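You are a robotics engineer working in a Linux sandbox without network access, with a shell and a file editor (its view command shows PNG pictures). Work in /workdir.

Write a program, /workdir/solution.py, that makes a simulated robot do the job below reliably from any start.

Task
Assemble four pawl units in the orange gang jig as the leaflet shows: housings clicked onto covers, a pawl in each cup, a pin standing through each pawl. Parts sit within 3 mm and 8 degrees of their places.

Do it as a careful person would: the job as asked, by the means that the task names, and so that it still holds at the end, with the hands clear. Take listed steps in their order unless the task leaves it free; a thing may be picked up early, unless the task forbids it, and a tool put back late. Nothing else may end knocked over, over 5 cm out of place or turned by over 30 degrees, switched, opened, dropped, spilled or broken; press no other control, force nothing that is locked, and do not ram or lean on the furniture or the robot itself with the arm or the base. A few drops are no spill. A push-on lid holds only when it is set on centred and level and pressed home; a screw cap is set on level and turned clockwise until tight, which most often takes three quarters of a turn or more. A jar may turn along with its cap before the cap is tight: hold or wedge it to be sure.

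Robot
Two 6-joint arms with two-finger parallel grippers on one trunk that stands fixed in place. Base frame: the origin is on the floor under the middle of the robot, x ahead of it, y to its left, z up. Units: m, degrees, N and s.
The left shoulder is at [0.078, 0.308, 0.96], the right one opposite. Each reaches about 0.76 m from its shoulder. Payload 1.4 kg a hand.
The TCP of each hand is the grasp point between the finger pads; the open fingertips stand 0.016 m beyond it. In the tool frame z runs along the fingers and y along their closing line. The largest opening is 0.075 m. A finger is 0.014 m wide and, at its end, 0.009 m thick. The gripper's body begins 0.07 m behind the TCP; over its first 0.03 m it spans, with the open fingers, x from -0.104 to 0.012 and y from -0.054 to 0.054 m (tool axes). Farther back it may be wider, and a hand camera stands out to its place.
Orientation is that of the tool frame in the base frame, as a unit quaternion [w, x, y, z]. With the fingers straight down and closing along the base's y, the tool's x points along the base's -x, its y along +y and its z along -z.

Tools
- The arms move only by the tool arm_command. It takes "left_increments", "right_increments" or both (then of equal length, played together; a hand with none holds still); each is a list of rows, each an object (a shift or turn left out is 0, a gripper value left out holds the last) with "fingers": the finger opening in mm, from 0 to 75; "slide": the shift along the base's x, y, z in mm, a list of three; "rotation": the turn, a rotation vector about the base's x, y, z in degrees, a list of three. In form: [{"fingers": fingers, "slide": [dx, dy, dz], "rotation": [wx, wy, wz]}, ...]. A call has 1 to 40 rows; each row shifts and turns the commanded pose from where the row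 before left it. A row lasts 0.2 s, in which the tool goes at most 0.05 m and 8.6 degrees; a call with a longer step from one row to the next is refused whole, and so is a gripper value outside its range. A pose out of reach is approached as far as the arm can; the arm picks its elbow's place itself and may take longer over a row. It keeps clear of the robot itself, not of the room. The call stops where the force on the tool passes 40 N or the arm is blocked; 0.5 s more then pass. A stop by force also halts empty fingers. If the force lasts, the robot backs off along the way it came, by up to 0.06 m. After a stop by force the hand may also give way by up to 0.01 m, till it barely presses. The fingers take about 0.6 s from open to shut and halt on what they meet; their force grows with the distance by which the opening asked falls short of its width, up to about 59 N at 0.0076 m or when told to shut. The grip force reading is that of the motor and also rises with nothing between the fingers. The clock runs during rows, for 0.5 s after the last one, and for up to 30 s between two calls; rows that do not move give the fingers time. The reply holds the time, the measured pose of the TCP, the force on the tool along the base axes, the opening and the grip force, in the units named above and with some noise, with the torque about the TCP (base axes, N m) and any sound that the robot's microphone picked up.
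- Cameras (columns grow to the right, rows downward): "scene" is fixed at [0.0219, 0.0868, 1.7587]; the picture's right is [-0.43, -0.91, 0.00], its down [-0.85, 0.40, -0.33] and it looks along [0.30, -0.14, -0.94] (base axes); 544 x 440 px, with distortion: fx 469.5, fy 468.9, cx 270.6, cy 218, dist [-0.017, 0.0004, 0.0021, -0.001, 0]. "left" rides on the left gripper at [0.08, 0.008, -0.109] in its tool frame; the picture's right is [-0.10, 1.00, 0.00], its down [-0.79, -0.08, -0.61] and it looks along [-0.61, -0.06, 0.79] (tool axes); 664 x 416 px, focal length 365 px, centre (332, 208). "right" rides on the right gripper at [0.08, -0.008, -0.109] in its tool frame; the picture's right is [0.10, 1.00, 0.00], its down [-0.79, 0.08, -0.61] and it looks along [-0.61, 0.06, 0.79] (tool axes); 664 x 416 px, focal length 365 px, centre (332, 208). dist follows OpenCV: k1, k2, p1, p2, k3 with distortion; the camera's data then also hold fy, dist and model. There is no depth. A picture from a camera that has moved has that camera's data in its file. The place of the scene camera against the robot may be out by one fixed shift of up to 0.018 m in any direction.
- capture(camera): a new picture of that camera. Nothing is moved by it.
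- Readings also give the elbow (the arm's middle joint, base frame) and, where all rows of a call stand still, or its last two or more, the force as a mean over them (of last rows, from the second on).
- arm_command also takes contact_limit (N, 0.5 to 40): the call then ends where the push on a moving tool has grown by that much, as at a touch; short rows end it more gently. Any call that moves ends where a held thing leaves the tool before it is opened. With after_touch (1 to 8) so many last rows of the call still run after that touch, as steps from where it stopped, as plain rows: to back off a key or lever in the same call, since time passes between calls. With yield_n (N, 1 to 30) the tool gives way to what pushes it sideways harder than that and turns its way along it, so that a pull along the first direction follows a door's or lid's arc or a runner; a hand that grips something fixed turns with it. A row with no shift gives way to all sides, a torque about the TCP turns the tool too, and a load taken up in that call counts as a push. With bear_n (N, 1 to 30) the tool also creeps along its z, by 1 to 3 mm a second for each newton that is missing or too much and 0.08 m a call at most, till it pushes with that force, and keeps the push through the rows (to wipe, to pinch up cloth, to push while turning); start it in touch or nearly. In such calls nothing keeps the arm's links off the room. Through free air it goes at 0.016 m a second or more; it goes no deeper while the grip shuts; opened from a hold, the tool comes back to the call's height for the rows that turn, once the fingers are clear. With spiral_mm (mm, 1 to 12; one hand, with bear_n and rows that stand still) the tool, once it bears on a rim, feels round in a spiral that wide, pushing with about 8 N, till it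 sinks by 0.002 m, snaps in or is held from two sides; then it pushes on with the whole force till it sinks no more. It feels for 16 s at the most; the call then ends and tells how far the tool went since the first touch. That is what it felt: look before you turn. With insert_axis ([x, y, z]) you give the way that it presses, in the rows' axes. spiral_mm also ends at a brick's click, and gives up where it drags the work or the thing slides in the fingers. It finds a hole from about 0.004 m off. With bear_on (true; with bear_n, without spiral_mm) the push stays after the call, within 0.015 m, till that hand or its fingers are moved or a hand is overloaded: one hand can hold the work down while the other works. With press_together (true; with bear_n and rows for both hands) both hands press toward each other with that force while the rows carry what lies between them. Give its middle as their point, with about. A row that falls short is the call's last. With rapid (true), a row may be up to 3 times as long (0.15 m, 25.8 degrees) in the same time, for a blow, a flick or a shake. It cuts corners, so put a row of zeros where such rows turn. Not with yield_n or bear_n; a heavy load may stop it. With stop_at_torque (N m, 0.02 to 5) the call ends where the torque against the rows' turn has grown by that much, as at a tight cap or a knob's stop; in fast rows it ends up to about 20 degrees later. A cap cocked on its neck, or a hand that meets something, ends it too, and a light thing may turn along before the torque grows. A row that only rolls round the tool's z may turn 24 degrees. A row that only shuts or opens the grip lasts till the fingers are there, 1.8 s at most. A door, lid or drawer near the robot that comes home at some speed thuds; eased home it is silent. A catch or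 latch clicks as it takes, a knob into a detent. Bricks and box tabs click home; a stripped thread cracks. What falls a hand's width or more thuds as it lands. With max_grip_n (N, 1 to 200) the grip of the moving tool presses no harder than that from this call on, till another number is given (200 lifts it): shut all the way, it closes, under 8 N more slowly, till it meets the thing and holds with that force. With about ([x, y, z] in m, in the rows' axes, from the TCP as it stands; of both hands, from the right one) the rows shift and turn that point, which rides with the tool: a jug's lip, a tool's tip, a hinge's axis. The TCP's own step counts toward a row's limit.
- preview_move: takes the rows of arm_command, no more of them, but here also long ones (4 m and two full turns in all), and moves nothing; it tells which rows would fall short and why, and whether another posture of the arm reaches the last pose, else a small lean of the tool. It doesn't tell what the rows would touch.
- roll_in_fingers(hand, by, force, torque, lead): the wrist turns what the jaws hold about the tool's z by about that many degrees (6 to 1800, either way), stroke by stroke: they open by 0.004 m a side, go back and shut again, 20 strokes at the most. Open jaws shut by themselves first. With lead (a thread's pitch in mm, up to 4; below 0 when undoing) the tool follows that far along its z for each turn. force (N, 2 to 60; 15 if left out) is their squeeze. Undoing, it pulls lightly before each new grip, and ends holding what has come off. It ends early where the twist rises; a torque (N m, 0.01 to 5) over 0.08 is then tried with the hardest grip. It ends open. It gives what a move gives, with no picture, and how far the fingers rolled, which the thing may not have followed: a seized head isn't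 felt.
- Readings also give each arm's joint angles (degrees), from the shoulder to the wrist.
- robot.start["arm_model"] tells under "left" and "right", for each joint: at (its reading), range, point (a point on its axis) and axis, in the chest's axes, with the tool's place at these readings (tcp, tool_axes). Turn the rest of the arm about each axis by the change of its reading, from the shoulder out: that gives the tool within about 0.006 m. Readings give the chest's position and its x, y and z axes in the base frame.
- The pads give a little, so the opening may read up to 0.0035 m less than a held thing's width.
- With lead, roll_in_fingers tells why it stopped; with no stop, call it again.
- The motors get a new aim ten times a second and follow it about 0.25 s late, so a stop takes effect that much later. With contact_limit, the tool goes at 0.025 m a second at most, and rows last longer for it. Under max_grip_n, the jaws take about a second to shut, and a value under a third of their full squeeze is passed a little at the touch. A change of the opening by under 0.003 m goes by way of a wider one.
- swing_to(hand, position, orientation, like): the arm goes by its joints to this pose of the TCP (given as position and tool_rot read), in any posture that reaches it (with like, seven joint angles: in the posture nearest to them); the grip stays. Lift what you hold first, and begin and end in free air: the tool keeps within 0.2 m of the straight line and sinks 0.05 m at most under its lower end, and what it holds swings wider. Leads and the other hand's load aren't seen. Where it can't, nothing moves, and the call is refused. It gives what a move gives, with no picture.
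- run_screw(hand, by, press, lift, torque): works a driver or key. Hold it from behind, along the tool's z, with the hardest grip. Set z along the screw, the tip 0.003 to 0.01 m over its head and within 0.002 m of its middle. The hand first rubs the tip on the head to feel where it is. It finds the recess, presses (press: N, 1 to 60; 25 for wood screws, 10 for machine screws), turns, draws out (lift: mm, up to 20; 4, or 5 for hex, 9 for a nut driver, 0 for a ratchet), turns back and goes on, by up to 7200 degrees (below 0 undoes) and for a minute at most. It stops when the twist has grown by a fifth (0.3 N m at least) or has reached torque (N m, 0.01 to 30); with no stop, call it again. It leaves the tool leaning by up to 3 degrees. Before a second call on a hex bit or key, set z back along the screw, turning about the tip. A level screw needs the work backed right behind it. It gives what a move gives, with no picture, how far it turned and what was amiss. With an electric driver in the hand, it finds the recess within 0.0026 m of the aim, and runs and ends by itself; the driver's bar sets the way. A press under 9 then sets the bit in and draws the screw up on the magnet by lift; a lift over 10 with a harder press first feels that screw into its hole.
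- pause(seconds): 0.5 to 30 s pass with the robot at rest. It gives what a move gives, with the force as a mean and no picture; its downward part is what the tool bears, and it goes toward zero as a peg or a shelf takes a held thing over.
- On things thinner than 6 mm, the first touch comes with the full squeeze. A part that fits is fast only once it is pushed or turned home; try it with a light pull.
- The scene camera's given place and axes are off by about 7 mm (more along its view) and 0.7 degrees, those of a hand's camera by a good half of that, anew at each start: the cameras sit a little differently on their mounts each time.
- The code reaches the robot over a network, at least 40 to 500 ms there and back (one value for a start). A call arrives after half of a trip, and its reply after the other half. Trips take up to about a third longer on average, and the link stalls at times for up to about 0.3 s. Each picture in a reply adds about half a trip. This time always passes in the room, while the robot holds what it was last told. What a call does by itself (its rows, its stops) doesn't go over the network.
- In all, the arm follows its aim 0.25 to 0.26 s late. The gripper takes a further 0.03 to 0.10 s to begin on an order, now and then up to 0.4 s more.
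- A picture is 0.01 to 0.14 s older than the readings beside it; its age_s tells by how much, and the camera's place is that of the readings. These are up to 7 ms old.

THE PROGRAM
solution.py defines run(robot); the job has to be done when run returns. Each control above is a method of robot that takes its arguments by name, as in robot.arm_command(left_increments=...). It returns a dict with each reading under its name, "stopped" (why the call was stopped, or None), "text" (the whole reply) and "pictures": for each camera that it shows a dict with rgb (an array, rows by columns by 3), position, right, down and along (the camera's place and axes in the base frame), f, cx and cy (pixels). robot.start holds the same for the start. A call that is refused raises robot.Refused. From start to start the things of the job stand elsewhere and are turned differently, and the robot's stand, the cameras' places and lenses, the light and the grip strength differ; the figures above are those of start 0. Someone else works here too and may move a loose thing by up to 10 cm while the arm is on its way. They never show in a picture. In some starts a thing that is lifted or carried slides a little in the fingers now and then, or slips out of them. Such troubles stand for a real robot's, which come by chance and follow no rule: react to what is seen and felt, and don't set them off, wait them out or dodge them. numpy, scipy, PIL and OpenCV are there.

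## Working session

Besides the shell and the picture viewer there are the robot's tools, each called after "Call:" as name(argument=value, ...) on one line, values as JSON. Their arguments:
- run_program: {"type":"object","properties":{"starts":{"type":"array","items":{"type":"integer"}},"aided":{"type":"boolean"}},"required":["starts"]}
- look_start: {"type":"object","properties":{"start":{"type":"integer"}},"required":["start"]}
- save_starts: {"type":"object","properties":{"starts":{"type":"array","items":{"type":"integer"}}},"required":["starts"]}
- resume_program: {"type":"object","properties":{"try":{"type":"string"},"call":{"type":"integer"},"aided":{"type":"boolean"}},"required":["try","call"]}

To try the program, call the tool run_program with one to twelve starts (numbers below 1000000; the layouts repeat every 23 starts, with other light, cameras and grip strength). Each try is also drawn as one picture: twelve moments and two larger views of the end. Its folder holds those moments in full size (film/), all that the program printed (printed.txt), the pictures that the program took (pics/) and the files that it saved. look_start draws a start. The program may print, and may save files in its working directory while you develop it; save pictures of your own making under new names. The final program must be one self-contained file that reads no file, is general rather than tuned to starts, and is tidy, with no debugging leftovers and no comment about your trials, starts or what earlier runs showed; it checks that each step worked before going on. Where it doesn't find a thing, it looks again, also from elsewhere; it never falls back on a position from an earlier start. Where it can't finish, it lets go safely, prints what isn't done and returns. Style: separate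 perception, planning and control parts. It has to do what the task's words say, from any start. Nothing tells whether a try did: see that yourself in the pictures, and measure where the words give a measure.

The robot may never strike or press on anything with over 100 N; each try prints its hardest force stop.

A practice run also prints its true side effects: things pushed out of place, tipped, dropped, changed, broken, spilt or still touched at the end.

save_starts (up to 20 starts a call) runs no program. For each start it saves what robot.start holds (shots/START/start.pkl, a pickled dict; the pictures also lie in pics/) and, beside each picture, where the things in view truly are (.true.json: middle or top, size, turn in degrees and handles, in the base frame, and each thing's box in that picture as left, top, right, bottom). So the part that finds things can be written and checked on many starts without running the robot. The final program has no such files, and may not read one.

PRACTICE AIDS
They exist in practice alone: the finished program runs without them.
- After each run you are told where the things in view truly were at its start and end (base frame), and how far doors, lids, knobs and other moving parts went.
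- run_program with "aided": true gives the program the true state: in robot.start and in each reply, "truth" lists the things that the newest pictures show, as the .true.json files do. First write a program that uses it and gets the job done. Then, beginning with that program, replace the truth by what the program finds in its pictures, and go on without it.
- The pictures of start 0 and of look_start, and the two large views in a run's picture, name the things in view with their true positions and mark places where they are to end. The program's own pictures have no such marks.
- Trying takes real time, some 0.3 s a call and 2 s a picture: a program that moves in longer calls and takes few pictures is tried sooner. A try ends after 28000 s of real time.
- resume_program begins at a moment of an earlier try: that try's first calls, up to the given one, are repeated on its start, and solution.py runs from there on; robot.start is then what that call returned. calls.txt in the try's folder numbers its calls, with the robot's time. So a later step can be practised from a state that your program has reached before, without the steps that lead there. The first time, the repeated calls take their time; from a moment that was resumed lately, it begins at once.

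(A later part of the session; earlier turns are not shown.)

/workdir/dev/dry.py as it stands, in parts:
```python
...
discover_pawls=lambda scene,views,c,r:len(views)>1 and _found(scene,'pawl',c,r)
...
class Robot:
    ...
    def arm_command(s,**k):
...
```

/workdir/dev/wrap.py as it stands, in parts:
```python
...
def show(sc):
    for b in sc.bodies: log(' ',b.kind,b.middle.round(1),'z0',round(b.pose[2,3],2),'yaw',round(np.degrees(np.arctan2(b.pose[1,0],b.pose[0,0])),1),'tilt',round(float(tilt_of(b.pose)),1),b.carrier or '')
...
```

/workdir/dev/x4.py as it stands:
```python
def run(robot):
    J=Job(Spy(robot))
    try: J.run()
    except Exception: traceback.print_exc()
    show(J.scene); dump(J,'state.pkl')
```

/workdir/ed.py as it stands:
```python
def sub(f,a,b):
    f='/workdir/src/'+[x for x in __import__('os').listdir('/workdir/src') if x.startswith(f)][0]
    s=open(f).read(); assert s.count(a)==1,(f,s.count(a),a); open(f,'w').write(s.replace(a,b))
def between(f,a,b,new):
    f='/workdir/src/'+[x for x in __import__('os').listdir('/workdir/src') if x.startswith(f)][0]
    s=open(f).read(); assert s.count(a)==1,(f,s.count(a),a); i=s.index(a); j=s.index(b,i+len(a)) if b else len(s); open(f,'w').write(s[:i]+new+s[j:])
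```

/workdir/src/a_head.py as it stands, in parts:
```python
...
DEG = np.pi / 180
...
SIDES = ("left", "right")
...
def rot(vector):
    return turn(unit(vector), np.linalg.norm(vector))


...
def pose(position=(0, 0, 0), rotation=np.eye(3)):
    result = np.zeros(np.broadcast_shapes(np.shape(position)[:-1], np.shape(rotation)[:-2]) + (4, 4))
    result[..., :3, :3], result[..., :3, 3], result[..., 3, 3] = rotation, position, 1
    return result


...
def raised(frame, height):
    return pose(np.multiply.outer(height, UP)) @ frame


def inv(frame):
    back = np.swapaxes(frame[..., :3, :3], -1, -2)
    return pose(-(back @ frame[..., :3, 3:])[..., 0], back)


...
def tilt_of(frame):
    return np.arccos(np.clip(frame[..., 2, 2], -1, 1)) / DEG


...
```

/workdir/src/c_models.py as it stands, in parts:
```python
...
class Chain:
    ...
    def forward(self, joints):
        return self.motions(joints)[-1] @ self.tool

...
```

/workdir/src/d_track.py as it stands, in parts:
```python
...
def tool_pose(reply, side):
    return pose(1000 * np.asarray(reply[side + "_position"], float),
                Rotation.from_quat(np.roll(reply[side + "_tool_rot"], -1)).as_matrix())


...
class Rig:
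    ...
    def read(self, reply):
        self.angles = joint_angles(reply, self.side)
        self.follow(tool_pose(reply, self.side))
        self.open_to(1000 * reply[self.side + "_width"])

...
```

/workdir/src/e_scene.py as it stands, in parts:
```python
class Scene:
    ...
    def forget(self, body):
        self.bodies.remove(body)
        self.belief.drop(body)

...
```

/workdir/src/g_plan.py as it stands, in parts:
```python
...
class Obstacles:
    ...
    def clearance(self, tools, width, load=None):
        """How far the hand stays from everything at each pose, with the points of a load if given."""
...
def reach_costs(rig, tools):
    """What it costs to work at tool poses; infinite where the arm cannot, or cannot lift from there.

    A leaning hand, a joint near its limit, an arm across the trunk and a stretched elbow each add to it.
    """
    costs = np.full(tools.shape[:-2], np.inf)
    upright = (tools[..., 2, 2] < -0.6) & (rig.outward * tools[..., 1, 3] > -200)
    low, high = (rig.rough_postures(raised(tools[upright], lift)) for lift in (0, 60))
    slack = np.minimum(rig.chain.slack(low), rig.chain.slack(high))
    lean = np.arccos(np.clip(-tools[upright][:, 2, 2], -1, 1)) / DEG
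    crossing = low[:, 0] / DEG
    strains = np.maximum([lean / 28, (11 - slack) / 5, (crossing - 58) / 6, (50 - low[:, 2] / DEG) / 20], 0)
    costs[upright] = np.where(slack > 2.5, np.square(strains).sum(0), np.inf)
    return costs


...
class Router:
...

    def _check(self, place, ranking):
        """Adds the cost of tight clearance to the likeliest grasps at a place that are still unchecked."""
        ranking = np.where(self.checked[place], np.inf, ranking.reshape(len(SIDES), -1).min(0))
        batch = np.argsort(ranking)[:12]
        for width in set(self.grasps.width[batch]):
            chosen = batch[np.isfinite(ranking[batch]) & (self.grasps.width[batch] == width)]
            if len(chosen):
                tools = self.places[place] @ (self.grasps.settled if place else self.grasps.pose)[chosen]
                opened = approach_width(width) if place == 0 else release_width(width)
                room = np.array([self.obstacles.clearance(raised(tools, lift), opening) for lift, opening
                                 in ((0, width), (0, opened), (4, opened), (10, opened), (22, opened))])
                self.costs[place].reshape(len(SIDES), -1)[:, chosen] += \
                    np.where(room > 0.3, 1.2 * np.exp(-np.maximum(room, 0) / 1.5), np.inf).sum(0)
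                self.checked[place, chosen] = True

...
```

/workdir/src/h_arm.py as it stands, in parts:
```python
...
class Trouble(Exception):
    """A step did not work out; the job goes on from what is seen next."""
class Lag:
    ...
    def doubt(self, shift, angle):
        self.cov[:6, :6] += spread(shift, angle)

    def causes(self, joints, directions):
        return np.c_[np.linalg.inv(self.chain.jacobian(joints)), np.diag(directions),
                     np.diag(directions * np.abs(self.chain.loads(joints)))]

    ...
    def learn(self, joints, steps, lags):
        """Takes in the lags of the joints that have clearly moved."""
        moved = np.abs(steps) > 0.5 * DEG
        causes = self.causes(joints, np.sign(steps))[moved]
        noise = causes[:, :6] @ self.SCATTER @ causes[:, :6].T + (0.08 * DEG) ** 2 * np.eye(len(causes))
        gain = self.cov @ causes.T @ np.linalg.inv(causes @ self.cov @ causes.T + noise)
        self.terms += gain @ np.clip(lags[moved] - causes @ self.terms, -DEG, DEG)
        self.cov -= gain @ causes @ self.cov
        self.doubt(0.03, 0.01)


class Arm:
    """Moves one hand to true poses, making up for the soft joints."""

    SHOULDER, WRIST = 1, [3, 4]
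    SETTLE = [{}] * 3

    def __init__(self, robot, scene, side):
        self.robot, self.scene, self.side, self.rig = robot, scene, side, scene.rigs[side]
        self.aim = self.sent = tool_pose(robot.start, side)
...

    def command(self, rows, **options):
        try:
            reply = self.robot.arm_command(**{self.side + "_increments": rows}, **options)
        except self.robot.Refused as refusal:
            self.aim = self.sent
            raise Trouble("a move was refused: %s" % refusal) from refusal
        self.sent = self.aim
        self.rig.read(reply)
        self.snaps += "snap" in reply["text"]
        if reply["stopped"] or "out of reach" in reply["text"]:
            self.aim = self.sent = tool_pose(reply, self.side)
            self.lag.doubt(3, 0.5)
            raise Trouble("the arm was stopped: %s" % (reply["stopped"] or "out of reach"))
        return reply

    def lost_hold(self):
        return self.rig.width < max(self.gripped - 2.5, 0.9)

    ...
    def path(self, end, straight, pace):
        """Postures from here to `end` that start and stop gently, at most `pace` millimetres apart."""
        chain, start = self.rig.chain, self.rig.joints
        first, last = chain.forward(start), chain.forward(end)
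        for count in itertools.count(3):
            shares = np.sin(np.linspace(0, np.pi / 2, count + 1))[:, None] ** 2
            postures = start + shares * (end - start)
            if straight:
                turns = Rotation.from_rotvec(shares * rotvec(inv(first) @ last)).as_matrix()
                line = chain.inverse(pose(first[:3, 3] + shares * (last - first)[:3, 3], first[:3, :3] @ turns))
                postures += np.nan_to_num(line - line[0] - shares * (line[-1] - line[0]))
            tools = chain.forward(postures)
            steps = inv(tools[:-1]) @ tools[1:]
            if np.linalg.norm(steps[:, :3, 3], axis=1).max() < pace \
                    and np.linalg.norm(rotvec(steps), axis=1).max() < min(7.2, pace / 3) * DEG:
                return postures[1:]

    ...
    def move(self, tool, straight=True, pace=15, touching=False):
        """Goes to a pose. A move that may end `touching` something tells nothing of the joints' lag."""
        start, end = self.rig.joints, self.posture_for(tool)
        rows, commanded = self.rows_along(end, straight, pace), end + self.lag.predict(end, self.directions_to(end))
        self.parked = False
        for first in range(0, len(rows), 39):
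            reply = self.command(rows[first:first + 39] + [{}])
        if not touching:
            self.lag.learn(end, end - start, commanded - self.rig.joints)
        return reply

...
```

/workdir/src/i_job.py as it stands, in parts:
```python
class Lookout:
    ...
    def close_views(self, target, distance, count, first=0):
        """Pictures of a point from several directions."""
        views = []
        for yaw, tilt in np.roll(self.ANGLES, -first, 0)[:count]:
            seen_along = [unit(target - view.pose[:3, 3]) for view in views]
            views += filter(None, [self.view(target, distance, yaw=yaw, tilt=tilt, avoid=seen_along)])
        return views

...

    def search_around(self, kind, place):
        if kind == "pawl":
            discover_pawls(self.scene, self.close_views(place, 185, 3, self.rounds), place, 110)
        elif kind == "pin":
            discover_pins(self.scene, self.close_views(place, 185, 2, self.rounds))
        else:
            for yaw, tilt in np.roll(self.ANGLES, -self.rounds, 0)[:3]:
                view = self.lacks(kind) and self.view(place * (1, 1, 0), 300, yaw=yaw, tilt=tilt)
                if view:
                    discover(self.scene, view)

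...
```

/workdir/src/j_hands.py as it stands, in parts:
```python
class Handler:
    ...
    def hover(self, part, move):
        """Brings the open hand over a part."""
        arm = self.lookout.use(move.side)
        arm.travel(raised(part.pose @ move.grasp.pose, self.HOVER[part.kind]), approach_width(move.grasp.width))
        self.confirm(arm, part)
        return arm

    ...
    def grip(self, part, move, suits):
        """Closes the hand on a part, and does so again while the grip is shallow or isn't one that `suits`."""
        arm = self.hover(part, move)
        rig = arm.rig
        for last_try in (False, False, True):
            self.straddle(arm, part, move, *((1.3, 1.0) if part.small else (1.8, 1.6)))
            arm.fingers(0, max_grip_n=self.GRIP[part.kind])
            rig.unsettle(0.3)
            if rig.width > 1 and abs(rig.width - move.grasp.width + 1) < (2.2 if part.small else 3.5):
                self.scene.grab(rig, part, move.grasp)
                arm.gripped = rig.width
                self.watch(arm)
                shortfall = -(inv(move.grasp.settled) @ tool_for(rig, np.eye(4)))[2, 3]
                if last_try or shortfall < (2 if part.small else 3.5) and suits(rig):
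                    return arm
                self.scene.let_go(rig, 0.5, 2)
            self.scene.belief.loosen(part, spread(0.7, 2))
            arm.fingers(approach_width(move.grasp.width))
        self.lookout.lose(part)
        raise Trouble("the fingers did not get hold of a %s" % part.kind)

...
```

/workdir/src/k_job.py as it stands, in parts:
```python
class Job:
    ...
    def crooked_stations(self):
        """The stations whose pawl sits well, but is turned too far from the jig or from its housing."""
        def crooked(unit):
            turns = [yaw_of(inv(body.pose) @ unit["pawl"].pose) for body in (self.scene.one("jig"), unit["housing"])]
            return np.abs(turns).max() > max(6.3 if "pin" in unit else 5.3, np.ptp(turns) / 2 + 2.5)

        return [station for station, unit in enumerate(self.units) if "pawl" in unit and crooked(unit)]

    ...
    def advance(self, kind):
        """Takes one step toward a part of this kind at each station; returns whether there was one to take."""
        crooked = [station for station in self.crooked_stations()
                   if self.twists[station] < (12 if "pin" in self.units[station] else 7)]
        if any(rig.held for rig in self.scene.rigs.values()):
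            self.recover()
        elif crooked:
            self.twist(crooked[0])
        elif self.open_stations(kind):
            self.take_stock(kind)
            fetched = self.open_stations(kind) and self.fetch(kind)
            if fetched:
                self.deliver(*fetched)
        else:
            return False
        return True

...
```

```bash
cd /workdir; cat src/d_track.py; cat dev/hooks.py; cat mk.sh tmp/m2.py
```

```text
# ============================================================================
# Perception
# ============================================================================

# Weights of red, green and blue; the least of their sums falls off toward the outside of each kind of edge.
CUES = {"white": [(0.1, 0.45, 0.45)], "orange": [(1, 0, 0)], "blue": [(0, 0, 1)], "dark": [(-0.2, -0.4, -0.4)],
        "grey": [(0.5, 0, -1), (-1, 0, 0.5)], "on orange": [(-1, 0, 0)], "any": [(0.33, 0.33, 0.33)],
        "neutral": [(1, 0, -1), (-1, 0, 1)], "pale": [(1, 0, 0), (0, 0, 1)],
        "finger": [(1, -0.7, -0.7), (-0.6, 0, 0.2)]}


class Values:
    """Estimated numbers."""

    def __init__(self, values):
        self.values = np.array(values, float)
        self.size = self.values.size

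    def nudge(self, change):
        self.values = self.values + change.reshape(self.values.shape)


class Placed:
    """Something with an estimated pose."""

    size = 6

    def __init__(self, frame):
        self.pose = frame

    def nudge(self, change):
        self.pose = self.pose @ from_twist(change)


class Body(Placed):
    """A thing of known shape. While a hand carries it, its pose is given in that camera's axes.

    A `loose` one may be moved by others, a `buried` one is out of sight, and `misses` counts the
    latest pictures in a row that should have shown it and did not.
    """

    buried, misses = False, 0

    def __init__(self, kind, frame, carrier=None):
        super().__init__(frame)
        self.kind, self.shape, self.carrier, self.loose = kind, shape_of(kind), carrier, kind in PARTS

    @property
    def small(self):
        return self.shape.small

    @property
    def missable(self):
        """Whether a picture can tell that it is gone; a pin is too faint for that."""
        return self.loose and self.kind != "pin"

    @property
    def least_share(self):
        """How much of its outline a picture must bear out to show it."""
        return 0.4 if self.missable else 0.24

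    @property
    def middle(self):
        return apply(self.pose, self.shape.middle)


class Belief:
    """One joint Gaussian over the errors of all that is estimated."""

    def __init__(self):
        self.nodes, self.cov = [], np.zeros((0, 0))

    def span(self, *nodes):
        starts = dict(zip(self.nodes, np.cumsum([0] + [node.size for node in self.nodes])))
        return np.concatenate([starts[node] + np.arange(node.size) for node in nodes])

    def of(self, *nodes):
        span = self.span(*nodes)
        return self.cov[np.ix_(span, span)]

    def tie(self, node, noise, parents=()):
        """Makes a node's error the sum of noise and of its parents' errors, each through a matrix."""
        if node not in self.nodes:
            self.nodes.append(node)
            self.cov = np.pad(self.cov, (0, node.size))
        rows, own = np.zeros((node.size, len(self.cov))), self.span(node)
        for parent, matrix in parents:
            rows[:, self.span(parent)] += matrix
        cross = rows @ self.cov
        self.cov[own], self.cov[:, own] = cross, cross.T
        self.cov[np.ix_(own, own)] = cross @ rows.T + noise

    def loosen(self, node, noise):
        self.tie(node, noise, [(node, np.eye(node.size))])

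    def fade(self, node, kept, deviations):
        """Forgets all but a share of what is known of each of a node's values."""
        node.values = node.values * kept.reshape(node.values.shape)
        self.tie(node, np.diag(np.square(deviations) * (1 - kept ** 2)), [(node, np.diag(kept))])

    def drop(self, node):
        own = self.span(node)
        self.cov = np.delete(np.delete(self.cov, own, 0), own, 1)
        self.nodes.remove(node)

    def update(self, nodes, information, pull):
        """Takes in a measurement of some nodes, given in information form."""
        span = self.span(*nodes)
        gain = self.cov[:, span] @ np.linalg.inv(np.eye(len(span)) + information @ self.of(*nodes))
        self.cov = self.cov - gain @ information @ self.cov[span]
        self.cov = (self.cov + self.cov.T) / 2
        nudge_all(self.nodes, gain @ pull)

    def measure(self, nodes, rows, residuals, deviations):
        weighted = np.transpose(rows) / np.square(deviations)
        self.update(nodes, weighted @ rows, weighted @ residuals)


def nudge_all(nodes, change):
    for node, part in zip(nodes, np.split(change, np.cumsum([node.size for node in nodes]))):
        node.nudge(part)


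def camera_pose(picture):
    return pose(1000 * np.asarray(picture["position"], float),
                orthogonal(np.c_[picture["right"], picture["down"], picture["along"]]))


def tool_pose(reply, side):
    return pose(1000 * np.asarray(reply[side + "_position"], float),
                Rotation.from_quat(np.roll(reply[side + "_tool_rot"], -1)).as_matrix())


def joint_angles(reply, side):
    return np.delete(reply[side + "_joint angles"], 2) * DEG


class Rig:
    """Where a hand and its camera truly are, given what the motors read.

    Each link is off its motor by an offset, a sag under load, a share of the gear's play and a
    remainder that wanders as the arm moves. Every picture refines these, and also the `bloom`:
    by how many pixels this camera shows each kind of edge too far out and, last, by how many
    millimetres the fingers are wider open than they read.
    """

    PLAY = 0.145 * DEG
    WANDER = np.array([0.08, 0.1, 0.1, 0.15, 0.15, 0.15]) * DEG

    def __init__(self, belief, start, side):
        self.belief, self.side, self.chain = belief, side, Chain(start, side)
        self.outward = np.sign(self.chain.points[0, 1])
        self.mount = inv(tool_pose(start, side)) @ camera_pose(start["pictures"][side])
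        self.hand = Body("hand", inv(self.mount), side)
        self.errors = Values([np.zeros(6), np.zeros(6), (1, 0, 0, 0, 0.7, 0.7), np.zeros(6)])
        self.table, self.bloom = Values([740.0]), Values(np.zeros(len(CUES) + 1))
        self.angles, self.play = joint_angles(start, side), np.zeros(6)
        self.joints = self.chain.fitted(tool_pose(start, side), self.angles)
        self.held, self.grasp, self.sureness, self.sightings = None, None, 0.0, []
        deviations = np.r_[np.full(6, 2 * DEG), np.full(6, 0.3 * DEG), np.full(6, 0.3), self.WANDER]
        belief.tie(self.errors, np.diag(deviations ** 2))
        belief.tie(self.table, np.diag([12.0 ** 2]))
        belief.tie(self.bloom, 0.35 ** 2 * np.eye(self.bloom.size))
        lever = adjoint(self.mount)
        belief.tie(self.hand, lever @ spread(4.5, 0.4) @ lever.T)
        self.open_to(1000 * start[side + "_width"])

    def open_to(self, width):
        self.width, self.hand.shape = width, shape_of("hand").opened(width)

    def read(self, reply):
        self.angles = joint_angles(reply, self.side)
        self.follow(tool_pose(reply, self.side))
        self.open_to(1000 * reply[self.side + "_width"])

    def follow(self, read_tool):
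        joints = self.chain.fitted(read_tool, self.angles)
        travel = np.abs(joints - self.joints) / DEG
        self.joints, self.play = joints, self.play_at(joints)
        self.unsettle(np.exp(-travel / 3 - np.linalg.norm(travel) / 40))

    def unsettle(self, kept):
        """Forgets all but a share of what is known of the wandering remainder."""
        self.belief.fade(self.errors, np.r_[np.ones(18), np.broadcast_to(kept, 6)], np.tile(self.WANDER, 4))

    def play_at(self, joints):
        return np.clip(self.play - (joints - self.joints), -self.PLAY, self.PLAY)

    def causes(self, joints):
        return np.array([np.ones(6), self.chain.loads(joints), self.play_at(joints), np.ones(6)])

    def links(self, joints):
        return joints + (self.errors.values * self.causes(joints)).sum(0)

    def tool(self, joints=None):
        return raised(self.chain.forward(self.links(self.joints if joints is None else joints)),
                      -self.table.values[0])

    def camera(self):
        return self.tool() @ inv(self.hand.pose)

    def camera_parents(self):
        """How the camera's pose hangs on what is estimated."""
        links = self.links(self.joints)
        points, axes = self.chain.screws(links)
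        to_camera = adjoint(self.hand.pose @ inv(self.chain.forward(links)))
        by_link = to_camera @ np.c_[np.cross(points, axes), axes].T
        return [(self.errors, np.hstack([by_link * cause for cause in self.causes(self.joints)])),
                (self.table, -to_camera[:, 2:3]), (self.hand, -adjoint(self.hand.pose))]

    def rough_postures(self, tools):
        """What the motors would read with the hand at many poses, to within a degree."""
        return self.chain.inverse(raised(tools, self.table.values[0])) + self.joints - self.links(self.joints)

    def rough_tools(self, postures):
        return raised(self.chain.forward(postures - self.joints + self.links(self.joints)), -self.table.values[0])

    def within_limits(self, tools):
        """Poses near the given ones that keep the joints off their limits; not a number beyond the arm's length."""
        low, high = self.chain.limits
        return self.rough_tools(np.clip(self.rough_postures(tools), low + 2.5 * DEG, high - 2.5 * DEG))

    def posture(self, tool):
        """What the motors will read once the hand has gone from here to this pose."""
        links, joints = self.chain.posture(raised(tool, self.table.values[0])), self.joints
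        for _ in range(12):
            joints = joints + links - self.links(joints)
        return joints


def sample(image, pixels):
    pixels = np.asarray(pixels, np.float32)
    return cv2.remap(image, pixels[..., 0], pixels[..., 1], cv2.INTER_LINEAR, borderMode=cv2.BORDER_REPLICATE)


def ramp(values, low, high):
    return np.clip((values - low) / (high - low), 0, 1)


def surroundings(image):
    """An image with its small dark spots filled in."""
    return cv2.morphologyEx(image, cv2.MORPH_CLOSE, np.ones((55, 55), np.uint8))


class View(Placed):
    """One picture of a hand's camera, with that camera's estimated pose."""

    def __init__(self, picture, rig):
        super().__init__(rig.camera())
        self.rig, self.rgb = rig, np.asarray(picture["rgb"], np.float32)
        self.focal = float(picture["f"])
        self.centre = np.array([picture["cx"], picture["cy"]], float) - 0.5
        self.limit = np.array([self.rgb.shape[1] - 1, 0.76 * self.rgb.shape[0]])
        self.clear = np.ones(self.rgb.shape[:2], bool)
        self.images, self.scores = {}, {}

    def pixels(self, points):
        """Projects points that are given in the camera's axes."""
        return points[..., :2] / np.maximum(points[..., 2:], 1) * self.focal + self.centre

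    def project(self, points):
        return self.pixels(apply(inv(self.pose), points))

    def inside(self, pixels, margin=0):
        """Whether pixels lie in the part of the picture that the palm leaves free."""
        return np.all((pixels >= margin) & (pixels <= self.limit - margin), axis=-1)

    def shows(self, pixels):
        column, row = np.moveaxis(np.clip(pixels, 0, self.limit).astype(int), -1, 0)
        return self.inside(pixels, 2) & self.clear[row, column]

    def to_camera(self, body):
        return body.pose if body.carrier else inv(self.pose) @ body.pose

    def mask_out(self, bodies):
        """Notes which pixels the hand and its load cover."""
        covered = np.zeros(self.rgb.shape[:2], np.uint8)
        for body in bodies:
            for corners in body.shape.lumps():
                outline = np.clip(self.pixels(apply(body.pose, corners)), -3000, 3000)
                cv2.fillConvexPoly(covered, cv2.convexHull(np.round(outline).astype(np.int32)), 1)
        self.clear = cv2.dilate(covered, np.ones((9, 9), np.uint8)) == 0

    def cue(self, name, blur=0):
        """A grey picture in which the named material is brighter than what lies around it."""
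        if (name, blur) not in self.images:
            self.images[name, blur] = cv2.GaussianBlur(self.cue(name), (0, 0), blur) if blur \
                else np.min([self.rgb @ weights for weights in np.float32(CUES[name])], axis=0)
        return self.images[name, blur]

    def material(self, name):
        """A picture that steps up by about one where the named material begins."""
        if (name, "material") not in self.images:
            colours = cv2.GaussianBlur(self.rgb, (0, 0), 0.7) + 4
            red, green, blue = np.moveaxis(colours, -1, 0)
            if name == "orange":
                image = ramp(red / green, 1.25, 1.5) * ramp(red, 35, 60)
            elif name == "white":
                image = np.log(np.maximum(colours.min(-1), 50))
            elif name == "blue":
                table = (green > 1.2 * red) & (blue > 0.95 * green) & (blue < 1.4 * green) & (green > 40)
                cast = np.median((blue / green)[table]) if table.any() else 1.15
                image = ramp(blue / green / cast, 1.08, 1.22) * ramp(blue, 45, 70)
            else:
                tint = np.clip(np.maximum(blue - 0.75 * red, red - 1.2 * blue), 0, 120)
                teal = np.log(green / red)
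                teal -= np.median(teal[~self.clear])
                table = surroundings(teal)
                image = np.maximum(ramp(tint / (surroundings(tint) + 1), 0.36, 0.22),
                                   ramp(table, 0.08, 0.14) * ramp(teal / np.maximum(table, 0.1), 0.45, 0.25))
                image *= ramp(red / blue, 1.9, 1.6) * ramp(blue, 150, 115)
            self.images[name, "material"] = image.astype(np.float32)
        return self.images[name, "material"]


def first_met(view, points, bodies, beyond=False):
    """The number of the first body on the sight line to each point (in the camera's axes), or past it; else -1."""
    rays, met = unit(points), np.full(len(points), -1)
    far = np.linalg.norm(points, axis=1) + 500 * beyond
    for number, body in enumerate(bodies):
        frame = view.to_camera(body)
        middle, back = apply(frame, body.shape.middle), inv(frame)
        near = np.nonzero(middle @ middle - (rays @ middle) ** 2 < body.shape.radius ** 2)[0]
        if len(near):
            distances = body.shape.meets(back[:3, 3], rays[near] @ back[:3, :3].T, far[near])
            met[near[distances < far[near]]], far[near] = number, distances
    return met


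class Edges:
    """The edge samples of one body that a view shows, about one to three pixels."""

    def __init__(self, view, body, others):
        self.view, self.body = view, body
        shape, frame = body.shape, view.to_camera(body)
        back = frame[:3, :3].T
        points, first, second = apply(frame, shape.points), shape.first @ back, shape.second @ back
        facing_first, facing_second = (first * points).sum(1) < 0, (second * points).sum(1) < 0
        across = np.cross(unit(points), shape.tangents @ back)
        extent = np.linalg.norm(across, axis=1) * shape.length * view.focal / np.maximum(points[:, 2], 1)
        usable = np.where(shape.rim, facing_second, facing_first != facing_second)
< truncated lines 344-347 >
...index], shape.rim[index, None], unit(across[index])
        flank = np.where(rim, shape.first[index] * (1, 1, 0) @ back, first[index] + second[index])
        across *= np.sign((across * flank).sum(1))[:, None]
        lift = 1.3 * shape.voxel
        outer = points + lift * np.where(rim, unit(flank) / 2 + second[index], across)
        keep = first_met(view, outer - lift / 2 * unit(points), [body]) < 0
        keep[keep] = first_met(view, outer[keep] - 1.5 * unit(points[keep]), others) < 0
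        if shape.shade:
            beside, outline = points + np.maximum(1.5 * lift, 0.004 * points[:, 2:]) * across, keep & ~rim[:, 0]
            unlike = np.array([other.shape.shade != shape.shade for other in (body, *others)] + [True])
            keep[outline] = unlike[first_met(view, beside[outline], (body, *others), beyond=True)]
        if keep.any() and not body.carrier:
            keep[keep] = view.shows(view.pixels(points[keep]))
        self.index, self.across = index[keep], across[keep] @ back.T
        self.extent = np.maximum(extent[self.index], 1.5 if body.small else 3)
        self.cues = shape.cues[self.index]
        self.project()

    def project(self):
        """Projects the samples anew; `rows` gives their shift in pixels per twist of the body and bloom."""
        view, shape, frame = self.view, self.body.shape, self.view.to_camera(self.body)
        rotation = frame[:3, :3]
        local = shape.points[self.index]
        points = apply(frame, local)
        self.pixels, self.depth = view.pixels(points), points[:, 2]
        along = view.pixels(points + 0.1 * shape.tangents[self.index] @ rotation.T) - self.pixels
        outward = view.pixels(points + 0.1 * self.across @ rotation.T) - self.pixels
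        normals = unit(along[:, ::-1] * (1, -1))
        self.normals = normals * np.where((normals * outward).sum(1) < 0, -1, 1)[:, None]
        scaled = self.normals * view.focal / points[:, 2:]
        by_point = np.c_[scaled, -(scaled * points[:, :2]).sum(1) / self.depth] @ rotation
        self.rows = np.c_[by_point, np.cross(local, by_point), self.cues[:, None] == np.array(list(CUES)),
                          (self.cues == "finger") * np.sign(local[:, 1]) * by_point[:, 1] / 2]
        self.pixels += (self.rows[:, 6:] @ view.rig.bloom.values)[:, None] * self.normals

    def greys(self, pixels, blur=0):
        """Each sample's cue at a row of pixels."""
        greys = np.zeros(pixels.shape[:2], np.float32)
        for cue in set(self.cues):
            greys[self.cues == cue] = sample(self.view.cue(cue, blur), pixels[self.cues == cue])
        return greys

    def slide(self, deviation):
        """Offsets along the normals after the one shift of the whole outline that suits the picture best."""
        steps = np.linspace(-3, 3, 2 * int(min(2 * deviation, 16)) + 1) * deviation
        shifts = grid(steps, steps)
        gain = np.median(self.depth) / self.depth
        blur = 1 if deviation < 10 else 2
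        pixels = self.pixels[:, None] + gain[:, None, None] * shifts
        inner, outer = (self.greys(pixels + k * blur * self.normals[:, None], blur) for k in (-1.5, 1.5))
        step = np.clip(8 * (inner - outer) / (np.abs(inner) + np.abs(outer) + 50), -1, 1)
        step[self.cues == "any"] = np.abs(step[self.cues == "any"]) / 2
        merit = self.extent @ step / self.extent.sum() - 0.012 * (shifts ** 2).sum(1) / deviation ** 2
        return gain * (self.normals @ shifts[merit.argmax()]), np.full(len(gain), ramp(merit.max(), 0.1, 0.5))

    def search(self, reach):
        """Offset in pixels along the normal, and strength, of the likeliest edge at each sample."""
        reach = np.broadcast_to(reach, len(self.index))[:, None]
        half = int(2 * reach.max()) + 6
        offsets = np.arange(-half, half + 1) * 0.5
        line = self.pixels[:, None] + offsets[:, None] * self.normals[:, None]
        sideways = (self.normals[:, ::-1] * (1, -1) * np.minimum(self.extent / 3, 1.5)[:, None])[:, None]
        profile = sum(self.greys(line + k * sideways) for k in (-1, 0, 1)) / 3
        slope = -2 * ndimage.gaussian_filter1d(profile, 1.2, axis=1, order=1)
        slope[self.cues == "any"] = np.abs(slope[self.cues == "any"])
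        contrast = slope / (np.abs(ndimage.gaussian_filter1d(profile, 3, axis=1)) + 25)
        peak = (slope >= np.roll(slope, 1, 1)) & (slope > np.roll(slope, -1, 1)) & (np.abs(offsets) <= reach)
        merit = (peak & self.view.inside(line, 1)) * np.sqrt(np.clip(contrast, 0, 0.4)) \
            * np.exp(-(offsets / reach) ** 2)
        rows, best = np.arange(len(line)), np.clip(merit.argmax(1), 1, 2 * half - 1)
        before, at, after = (slope[rows, best + k] for k in (-1, 0, 1))
        fine = np.clip((before - after) / np.minimum(before - 2 * at + after, -1e-6) / 2, -1, 1)
        return offsets[best] + fine / 2, ramp(contrast[rows, best], 0.025, 0.095) * (merit[rows, best] > 0)

    def agreement(self):
        """The length of edge, in pixels, that the picture bears out, and the length that it should."""
        offsets, strength = self.search(2.0)
        return np.array([np.minimum(1, 2 * strength) * np.exp(-(offsets / 1.2) ** 2) @ self.extent,
                         self.extent.sum()])


class Fit:
    """Trial poses for views and bodies, under which the bodies' edges lie on the pictures'.

    `shares` tells for each body how much of its visible edge was found, `lengths` how long that edge is.
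    """

    REACHES = (9, 7, 5, 3.5, 2.5, 2, 2)

    def __init__(self, scene, views, bodies, first_guess=()):
        self.belief = scene.belief
        self.nodes = [*views, *bodies, *dict.fromkeys(view.rig.bloom for view in views)]
        self.prior = self.belief.of(*self.nodes)
        self.state = np.r_[first_guess, np.zeros(len(self.prior) - len(first_guess))]
        self.information, self.pull = np.zeros_like(self.prior), np.zeros(len(self.prior))
        saved, edges = [dict(vars(node)) for node in self.nodes], []
        nudge_all(self.nodes, self.state)
        for step, reach in enumerate(self.REACHES):
            if step in (0, 3):
                edges = [Edges(view, body, scene.others(view, body)) for view in views for body in bodies]
                edges = [edge for edge in edges if len(edge.index) >= 6]
            self._solve([self._measure(edge, reach, slide=step == 0) for edge in edges], reach)
            self._restore(saved)
            nudge_all(self.nodes, self.state)
            for edge in edges:
                edge.project()
        totals = {body: sum((e.agreement() for e in edges if e.body is body), np.zeros(2)) for body in bodies}
        self.lengths = {body: length for body, (_, length) in totals.items()}
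        self.shares = {body: found / max(length, 1) for body, (found, length) in totals.items()}
        self.poses = {body: body.pose for body in bodies}
        self._restore(saved)

    def _restore(self, saved):
        for node, fields in zip(self.nodes, saved):
            vars(node).update(fields)

    def _measure(self, edges, reach, slide):
        starts = dict(zip(self.nodes, np.cumsum([0] + [node.size for node in self.nodes])))
        bloom = edges.view.rig.bloom
        link = np.zeros((6 + bloom.size, len(self.state)))
        link[:6, starts[edges.body] + np.arange(6)] = np.eye(6)
        link[6:, starts[bloom] + np.arange(bloom.size)] = np.eye(bloom.size)
        if not edges.body.carrier:
            link[:6, starts[edges.view] + np.arange(6)] = -adjoint(inv(edges.view.to_camera(edges.body)))
        deviations = np.sqrt(np.abs((edges.rows @ (link @ self.prior @ link.T) * edges.rows).sum(1)))
        typical = np.percentile(deviations, 70)
        offsets, strength = edges.slide(min(typical, 20)) if slide and typical > 2 \
            else edges.search(np.clip(3 * deviations, 2.5, max(reach, 2.5)))
        weights = strength * edges.extent / 3 / max(1.0, edges.extent.sum() / 600) ** 0.5
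        pixel = np.median(edges.depth) / edges.view.focal
        slop = np.diag(np.r_[[pixel] * 3, [pixel / edges.body.shape.radius] * 3, np.ones(bloom.size)] ** 2) / 16
        return link, edges.rows, offsets + edges.rows @ link @ self.state, weights, slop, slide and typical > 2

    def _solve(self, measurements, reach):
        """Robust least squares; `slop` keeps any one outline from counting as exact."""
        for scale in reach * np.array([0.6, 0.4, 0.3, 0.25]):
            self.information, self.pull = np.zeros_like(self.prior), np.zeros(len(self.prior))
            for link, rows, offsets, weights, slop, slid in measurements:
                misfit = (offsets - rows @ link @ self.state) / scale * (not slid)
                weighted = rows.T * (weights / (1 + misfit ** 2) ** 2 / max(0.5, reach / 4) ** 2)
                soft = link.T @ np.linalg.inv(np.eye(len(link)) + weighted @ rows @ slop * (100 if slid else 1))
                self.information += soft @ weighted @ rows @ link
                self.pull += soft @ weighted @ offsets
            self.state = self.prior @ np.linalg.solve(np.eye(len(self.state)) + self.information @ self.prior,
                                                      self.pull)

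    def commit(self):
        self.belief.update(self.nodes, self.information, self.pull)
SAVE=True
def tru(name,near):
    c=[t for t in _N['truth'] or [] if name in t['name']]
    if c:
        t=min(c,key=lambda t:np.linalg.norm(np.array(t['centre'])*1000-(0,0,740)-near)); log('   TRUE',t['name'],np.array(t['centre'])*1000-(0,0,740),t['yaw'],t['tilt'],np.array(t['foot_top_z'])*1000-740)
def hook(cls,name,after,before=None):
    f=getattr(cls,name)
    def g(*a,**k):
        b=before(*a,**k) if before else None
        r=f(*a,**k)
        if after: after(b,r,*a,**k)
        return r
    setattr(cls,name,g)
def fmt(x): return f"{x[:3,3].round(1)} yaw {yaw_of(x):.1f} tilt {float(tilt_of(x)):.1f}"
hook(Arm,'creep',lambda b,r,s,tool,pt,*a:log('creep',r,'n',_N['calls']-b[0],'from',b[1].round(1),'to',(apply(s.rig.tool(),pt)-apply(tool,pt)).round(1)),lambda s,tool,pt,*a:(_N['calls'],apply(s.rig.tool(),pt)-apply(tool,pt)))
def _inh(arm,mv): return (to_twist(inv(mv.grasp.settled)@inv(arm.rig.held.pose)@arm.rig.hand.pose)*[1,1,1,57.3,57.3,57.3]).round(1)
hook(Handler,'grip',lambda b,arm,s,part,mv,*a:log('GRIPPED w',round(arm.rig.width,1),_inh(arm,mv)),
     lambda s,part,mv,*a:log('GRIP',part.kind,fmt(part.pose),mv.side,mv.direct,'w',round(mv.grasp.width),'tip',apply(mv.grasp.settled,FINGERTIP*UP).round(1),'roll',round(apart(mv.grasp.pose,mv.grasp.settled)[1]),'goal',fmt(mv.goal),'lean',round(180-float(tilt_of(part.pose@mv.grasp.pose))),round(180-float(tilt_of(mv.goal@mv.grasp.settled)))))
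hook(Handler,'pick',lambda b,arm,s,part,mv,*a:log('PICKED',part.kind,'w',round(arm.rig.width,1),'inhand',_inh(arm,mv)))
hook(Handler,'sink',lambda b,r,s,arm,place,*a:log('DOWN',fmt(inv(place)@load_pose(arm.rig)),'inhand',foot_of(arm.rig).round(1),'w',round(arm.rig.width,1)))
hook(Handler,'shove',None,lambda s,p,st:log('SHOVE',fmt(p.pose),st.side,st.edge,'lean',round(180-float(tilt_of(st.start))),(st.end-st.start)[:3,3]))
hook(Lookout,'lose',None,lambda s,p:log('LOSE',p.kind,p.middle))
hook(Lookout,'search_around',lambda b,r,s,k,pl:log('SEARCHED',k,pl.round(),[fmt(p.pose) for p in s.scene.all(k) if p not in b]),lambda s,k,pl:s.scene.all(k))
hook(Lookout,'survey',lambda b,r,s:(log('SURVEYED'),show(s.scene)))
def _ex(b,part,s,kind,st,dropped,views):
    v=s.scene.views[-1]; seat=s.seat(kind,st)
    if part: log('EXAMINED',part.kind,fmt(inv(seat)@part.pose),np.round([x.scores.get(part,(0,0)) for x in views][-1],2),'at',seat[:2,3].round(),'hyaw',kind=='pawl' and round(yaw_of(inv(s.scene.one('jig').pose)@s.units[st]['housing'].pose),1),'shank',kind=='pin' and shank_shows(views,seat)); tru(part.kind,part.middle)
    else: log('EXAMINED',kind,'NONE')
    if SAVE: os.makedirs('ov',exist_ok=True); cv2.imwrite(f'ov/{_N["calls"]:04d}.jpg',overlay(s.scene,v)[:660],[1,88])
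hook(Job,'find_again',_ex)
hook(Job,'twist',None,lambda s,st:log('TWIST',st))
hook(Job,'advance',None,lambda s,k:dump(s,f'ck{_N["calls"]}.pkl') if k in('pawl','pin') or _N['calls']<60 else 0)
hook(Arm,'fingers',lambda b,r,s,w,**k:log('fingers',round(w,1),round(s.rig.width,1),'jitter',(apply(s.rig.tool(),20*UP)-b).round(1)),lambda s,w,**k:apply(s.rig.tool(),20*UP))
hook(Handler,'press',lambda b,r,s,arm:log('PRESSED',arm.snaps-b),lambda s,arm:arm.snaps)
_ad=Scene.adopt
def _adopt(s,views,guesses,*a):
    r=_ad(s,views,guesses,*a)
    if guesses and guesses[0][0] in('pin','pawl'): log('adopt',guesses[0][0],len(views),len(guesses),r and (fmt(r.pose),np.round(views[-1].scores[r],2)))
    return r
Scene.adopt=_adopt
hook(Trouble,'__init__',None,lambda s,*a:log('TROUBLE',*a))

hook(Handler,'twist',None,lambda s,p,mv,ang:log('TWISTING',round(ang,1),mv.side,'tip',apply(mv.grasp.settled,FINGERTIP*UP).round(1),'lean',round(180-float(tilt_of(p.pose@mv.grasp.pose)))))
hook(Arm,'carry',lambda b,r,s,a,**k:log('carried',(to_twist(inv(a)@s.rig.tool())*[1,1,1,57.3,57.3,57.3]).round(1)))
def _tipb(s,v): return tip_offset([v]+v.rig.sightings[:4],v.rig.held),foot_of(v.rig)
hook(Scene,'track_tip',lambda b,r,s,v:log('tip',b[0][0].round(1),round(float(b[0][1]),2),'used' if v.rig.held in v.scores else '-',(foot_of(v.rig)-b[1]).round(1),'foot',foot_of(v.rig).round(1),'sd',np.sqrt(np.diag(s.belief.of(v.rig.held))[:3]).round(1)),_tipb)
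def _rel(s,sup): return (inv(sup.pose)@s.views[-1].pose@s.views[-1].rig.held.pose)[:3,3].round(1)
hook(Scene,'rest_tip',lambda b,r,s,sup,lv:log('REST',b,'->',_rel(s,sup)),lambda s,sup,lv:_rel(s,sup))
#!/bin/bash
# mk.sh [experiment]: build solution.py; with an experiment file, add the development wrapper
cd /workdir; cat src/*.py > solution.py
if [ -n "$1" ]; then cat dev/draw.py dev/wrap.py dev/hooks.py "$@" >> solution.py; fi
python3 -m py_compile solution.py && wc -l solution.py
exec(open('/workdir/tmp/ld.py').read())
J=load('/workdir/runs/037_start93/ck562.pkl'); sc=J.scene
for b in sc.bodies: print(b.kind,b.pose[:3,3],round(yaw_of(b.pose)),round(float(tilt_of(b.pose))))
part=J.loose('pawl')[0]; print(part.pose)
g=grasps_of('pawl'); tools=part.pose@g.pose; ob=Obstacles(sc,[part])
for side,rig in sc.rigs.items():
    c=reach_costs(rig,tools); ok=np.nonzero(np.isfinite(c))[0]; print(side,len(ok))
    rows=[]
    for i in ok:
        w=g.width[i]
        room=[ob.clearance(raised(tools[i:i+1],l),o)[0] for l,o in ((0,w),(0,approach_width(w)),(10,approach_width(w)),(22,approach_width(w)))]
        per={}
        for b in ob.bodies:
            if b.kind in('leaflet','strip'):
                o2=Obstacles(sc,[x for x in sc.standing() if x is not b]); per[b.kind]=round(float(o2.clearance(tools[i:i+1],approach_width(w))[0]),1)
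        rows.append((min(room),i,round(w,1),round(c[i],1),round(g.cost[i],1),np.round(room,1),tools[i][:3,2],tools[i][:3,0],per))
    rows.sort(key=lambda r:-r[0])
    for r in rows[:12]: print(r[1:])
```

```bash
cd /workdir; cat ed.py; cat > tmp/e60.py <<'EOF'
from ed import *
# 1. gentle joints
sub('h', '''        first, last = chain.forward(start), chain.forward(end)
        for count in itertools.count(3):
''', '''        first, last, sweep = chain.forward(start), chain.forward(end), np.abs(end - start)[:4].max() / DEG
        for count in itertools.count(int(max(3, sweep / 3, 2.3 * np.sqrt(sweep)))):
''')
# 2. lag offset
sub('h', '''        """Takes in the lags of the joints that have clearly moved."""
''', '''        """Takes in the lags of the joints that have clearly moved, and hands over the offset that they show."""
''')
between('h', '''        gain = self.cov @ causes.T @ np.linalg.inv(causes''', '''class Arm:''',
'''        expected = causes @ self.cov @ causes.T + noise
        gain, bound = self.cov @ causes.T @ np.linalg.inv(expected), np.maximum(DEG, 2.5 * np.sqrt(np.diag(expected)))
        self.terms += gain @ np.clip(lags[moved] - causes @ self.terms, -bound, bound)
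        self.cov -= gain @ causes @ self.cov
        self.doubt(0.03, 0.01)
        offset, self.terms = self.terms[:6], np.r_[np.zeros(6), self.terms[6:]]
        return offset


''')
sub('h', '''            self.lag.learn(end, end - start, commanded - self.rig.joints)
''', '''            offset = self.lag.learn(end, end - start, commanded - self.rig.joints)
            self.aim = self.sent = pose(self.aim[:3, 3] - offset[:3], rot(-offset[3:]) @ self.aim[:3, :3])
''')
between('h', '''    def command(self, rows''', '''    def lost_hold''', '''    def send(self, rows, **options):
        try:
            reply = self.robot.arm_command(**{self.side + "_increments": rows}, **options)
        except self.robot.Refused as refusal:
            self.aim = self.sent
            raise Trouble("a move was refused: %s" % refusal) from refusal
        self.sent = self.aim
        self.rig.read(reply)
        self.snaps += "snap" in reply["text"]
        return reply

    def command(self, rows, **options):
        """Plays rows. Where they are cut short, the arm first comes to rest, which shows its commanded pose."""
        reply = self.send(rows, **options)
        if reply["stopped"] or "out of reach" in reply["text"]:
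            self.aim = self.sent = tool_pose(self.send(2 * self.SETTLE), self.side)
            self.lag.doubt(3, 0.5)
            raise Trouble("the arm was stopped: %s" % (reply["stopped"] or "out of reach"))
        return reply

''')
# 3
sub('g', '(50 - low[:, 2] / DEG) / 20', '(55 - low[:, 2] / DEG) / 15')
# 4
sub('k', '''        """The stations whose pawl sits well, but is turned too far from the jig or from its housing."""
''', '''        """The stations whose pawl is turned too far from the jig or its housing; it turns more exactly on its pin."""
''')
sub('k', 'max(6.3 if "pin" in unit else 5.3, np.ptp', 'max(6.3 if "pin" in unit else 15, np.ptp')
sub('k', '(12 if "pin" in self.units[station] else 7)', '(12 if "pin" in self.units[station] else 3)')
# 5
sub('j', '''        """Closes the hand on a part, and does so again while the grip is shallow or isn't one that `suits`."""
        arm = self.hover(part, move)
        rig = arm.rig
        for last_try in (False, False, True):
''', '''        """Closes the hand on a part, and does so again while the grip is shallow or isn't one that `suits`.

        A tipped part is kept in whatever grip it gets, since it would tumble if it were let go.
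        """
        arm = self.hover(part, move)
        rig, tipped = arm.rig, tilt_of(part.pose) > 12
        for last_try in (False, False, True):
''')
sub('j', 'if last_try or shortfall <', 'if last_try or tipped or shortfall <')
# 6
between('g', '''                room = np.array([self.obstacles.clearance(raised(tools, lift), opening) for lift, opening''', '''                self.checked[place, chosen] = True''',
'''                room = np.array([self._room(raised(tools, lift), opening, (opening - width) * (place == 0))
                                 for lift, opening in ((0, width), (0, opened), (4, opened), (10, opened), (22, opened))])
                self.costs[place].reshape(len(SIDES), -1)[:, chosen] += 1.2 * np.exp(-room / 1.5).sum(0)
''')
sub('g', '''    def _check(self, place, ranking):''', '''    def _room(self, tools, opening, spare):
        """The hand's clearance; below zero where fingers with opening to `spare` just brush something."""
        room = self.obstacles.clearance(tools, opening)
        tight = room < 0.3
        room[tight] = -np.inf
        if spare and tight.any():
            room[tight] = np.where(self.obstacles.clearance(tools[tight], opening - 5) > 0.3, -2, -np.inf)
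        return room

    def _check(self, place, ranking):''')
# 7
sub('i', '''    def search_around(self, kind, place):
        if kind == "pawl":
            discover_pawls(self.scene, self.close_views(place, 185, 3, self.rounds), place, 110)
''', '''    def search_pawls(self, place, reach):
        """Finds the pawls around a place; one that shows poorly and off to the side gets pictures of its own."""
        views = self.close_views(place, 185, 3, self.rounds)
        for pawl in discover_pawls(self.scene, views, place, reach):
            if views[-1].scores[pawl][0] < 0.85 and np.linalg.norm(pawl.middle - place) > 30:
                self.scene.forget(pawl)
                self.search_pawls(pawl.middle, 15)

    def search_around(self, kind, place):
        if kind == "pawl":
            self.search_pawls(place, 110)
''')
EOF
PYTHONPATH=. python3 tmp/e60.py && ./mk.sh dev/x4.py; sed -n '/^class Lag/,/def lost_hold/p' src/h_arm.py; cat tmp/ld.py dry_all.sh; grep -h "adopt pawl 3 3" runs/03[5-7]*/log.txt | awk '{print $(NF-2),$(NF-1),$NF}' | head -80 | tr '\n' ' '
```

```text
def sub(f,a,b):
    f='/workdir/src/'+[x for x in __import__('os').listdir('/workdir/src') if x.startswith(f)][0]
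    s=open(f).read(); assert s.count(a)==1,(f,s.count(a),a); open(f,'w').write(s.replace(a,b))
def between(f,a,b,new):
    f='/workdir/src/'+[x for x in __import__('os').listdir('/workdir/src') if x.startswith(f)][0]
    s=open(f).read(); assert s.count(a)==1,(f,s.count(a),a); i=s.index(a); j=s.index(b,i+len(a)) if b else len(s); open(f,'w').write(s[:i]+new+s[j:])
2935 solution.py
class Lag:
    """How far the joints rest behind their command.

    Its terms are an offset of the commanded pose as it is reckoned here, each joint's friction, and
    the friction's growth with load. The robot scatters each call's command anew.
    """

    SCATTER = spread(0.55, 0.13)

    def __init__(self, chain):
        self.chain = chain
        self.terms = np.r_[np.zeros(6), 0.16, 0.18, 0.22, 0.22, 0.25, 0.2, 0, 0.024, np.zeros(4)] * DEG
        self.cov = np.diag(np.repeat([0, 0.06 * DEG, 0.008 * DEG], 6) ** 2)
        self.doubt(0.2, 0.05)

    def doubt(self, shift, angle):
        self.cov[:6, :6] += spread(shift, angle)

    def causes(self, joints, directions):
        return np.c_[np.linalg.inv(self.chain.jacobian(joints)), np.diag(directions),
                     np.diag(directions * np.abs(self.chain.loads(joints)))]

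    def predict(self, joints, directions):
        """The lag of joints that have moved in the given directions; with none, the middle of their friction."""
        return self.causes(joints, directions) @ self.terms

    def learn(self, joints, steps, lags):
        """Takes in the lags of the joints that have clearly moved, and hands over the offset that they show."""
        moved = np.abs(steps) > 0.5 * DEG
        causes = self.causes(joints, np.sign(steps))[moved]
        noise = causes[:, :6] @ self.SCATTER @ causes[:, :6].T + (0.08 * DEG) ** 2 * np.eye(len(causes))
        expected = causes @ self.cov @ causes.T + noise
        gain, bound = self.cov @ causes.T @ np.linalg.inv(expected), np.maximum(DEG, 2.5 * np.sqrt(np.diag(expected)))
        self.terms += gain @ np.clip(lags[moved] - causes @ self.terms, -bound, bound)
        self.cov -= gain @ causes @ self.cov
        self.doubt(0.03, 0.01)
        offset, self.terms = self.terms[:6], np.r_[np.zeros(6), self.terms[6:]]
        return offset


class Arm:
    """Moves one hand to true poses, making up for the soft joints."""

    SHOULDER, WRIST = 1, [3, 4]
    SETTLE = [{}] * 3

    def __init__(self, robot, scene, side):
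        self.robot, self.scene, self.side, self.rig = robot, scene, side, scene.rigs[side]
        self.aim = self.sent = tool_pose(robot.start, side)
        self.lag, self.parked, self.snaps, self.gripped = Lag(self.rig.chain), False, 0, 0.0

    def send(self, rows, **options):
        try:
            reply = self.robot.arm_command(**{self.side + "_increments": rows}, **options)
        except self.robot.Refused as refusal:
            self.aim = self.sent
            raise Trouble("a move was refused: %s" % refusal) from refusal
        self.sent = self.aim
        self.rig.read(reply)
        self.snaps += "snap" in reply["text"]
        return reply

    def command(self, rows, **options):
        """Plays rows. Where they are cut short, the arm first comes to rest, which shows its commanded pose."""
        reply = self.send(rows, **options)
        if reply["stopped"] or "out of reach" in reply["text"]:
            self.aim = self.sent = tool_pose(self.send(2 * self.SETTLE), self.side)
            self.lag.doubt(3, 0.5)
            raise Trouble("the arm was stopped: %s" % (reply["stopped"] or "out of reach"))
        return reply

    def lost_hold(self):
exec(open('/workdir/dev/lib.py').read())
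import os; os.chdir('/workdir/tmp')
exec(open('/workdir/dev/wrap.py').read())
SAVE=False
def grow(sc):
    for r in sc.rigs.values():
        if r.bloom.size<len(CUES):
            old=r.bloom.values; sc.belief.drop(r.bloom); r.bloom=Values(np.r_[old,np.zeros(len(CUES)-len(old))]); sc.belief.tie(r.bloom,0.3**2*np.eye(len(CUES)))
#!/bin/bash
# dry_all.sh SEED layouts... : runs from a frozen copy of the sources
export OMP_NUM_THREADS=1 OPENBLAS_NUM_THREADS=1; seed=$1; shift
for l in "$@"; do nice python3 /workdir/dev/dry.py $l $seed >> /workdir/tmp/dry/all.txt 2>&1; done
array([ 0.95, 252.92])) array([ 0.94, 328.67])) array([ 0.93, 304.32])) array([ 0.95, 252.88])) array([ 0.94, 335.06])) array([ 0.91, 330.64])) array([ 0.96, 323.17])) array([ 0.97, 323.03])) array([ 0.91, 296.04])) array([ 0.96, 312.21])) array([ 0.91, 300.11])) array([ 0.97, 313.35])) array([ 0.75, 228.34])) array([ 0.92, 257.39])) 0.92, 257.7 ])) array([ 0.89, 282.54])) array([ 0.82, 271.69])) 0.9 , 278.77])) array([ 0.93, 275.65])) array([ 0.88, 284.65])) array([ 0.93, 338.17])) array([ 0.97, 326.43])) array([ 0.87, 301.96])) array([ 0.88, 303.46])) array([ 0.93, 338.19])) 3 3 None 0.87, 302.4 ])) array([ 0.94, 296.07])) 3 3 None array([ 0.94, 284.45])) array([ 0.93, 299.93])) array([ 0.83, 165.39])) array([ 0.95, 347.58])) array([ 0.96, 319.74])) array([ 0.76, 329.08])) array([ 0.95, 318.89])) array([ 0.85, 270.94])) array([ 0.89, 292.95])) array([ 0.93, 296.02])) 0.9 , 292.08])) array([ 0.94, 263.78])) array([ 0.82, 228.45])) array([ 0.92, 293.09])) array([ 0.85, 288.87])) 0.91, 292.9 ])) array([ 0.94, 331.69])) array([ 0.92, 339.19])) 0.88, 161.7 ])) array([ 0.97, 224.43])) array([ 0.91, 302.03])) array([ 0.96, 319.81])) array([ 0.94, 320.66])) array([ 0.91, 319.43])) array([ 0.94, 295.23])) array([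 0.84, 318.43])) array([ 0.96, 277.15])) array([ 0.94, 312.48])) 0.9 , 288.57])) array([ 0.84, 271.09])) array([ 0.94, 311.62])) array([ 0.93, 334.92])) array([ 0.89, 318.28])) 3 3 None array([ 0.97, 193.28])) 3 3 None 3 3 None array([ 0.97, 194.79])) array([ 0.91, 297.78])) array([ 0.94, 314.79])) 0.95, 314.8 ])) 0.9 , 311.77])) array([ 0.92, 296.47])) array([ 0.76, 318.67])) 0.92, 314.4 ])) array([ 0.86, 285.22])) array([ 0.62, 242.96])) array([ 0.92, 248.03])) array([ 0.76, 232.99])) array([ 0.82, 286.21])) array([ 0.87, 275.47])) 
```

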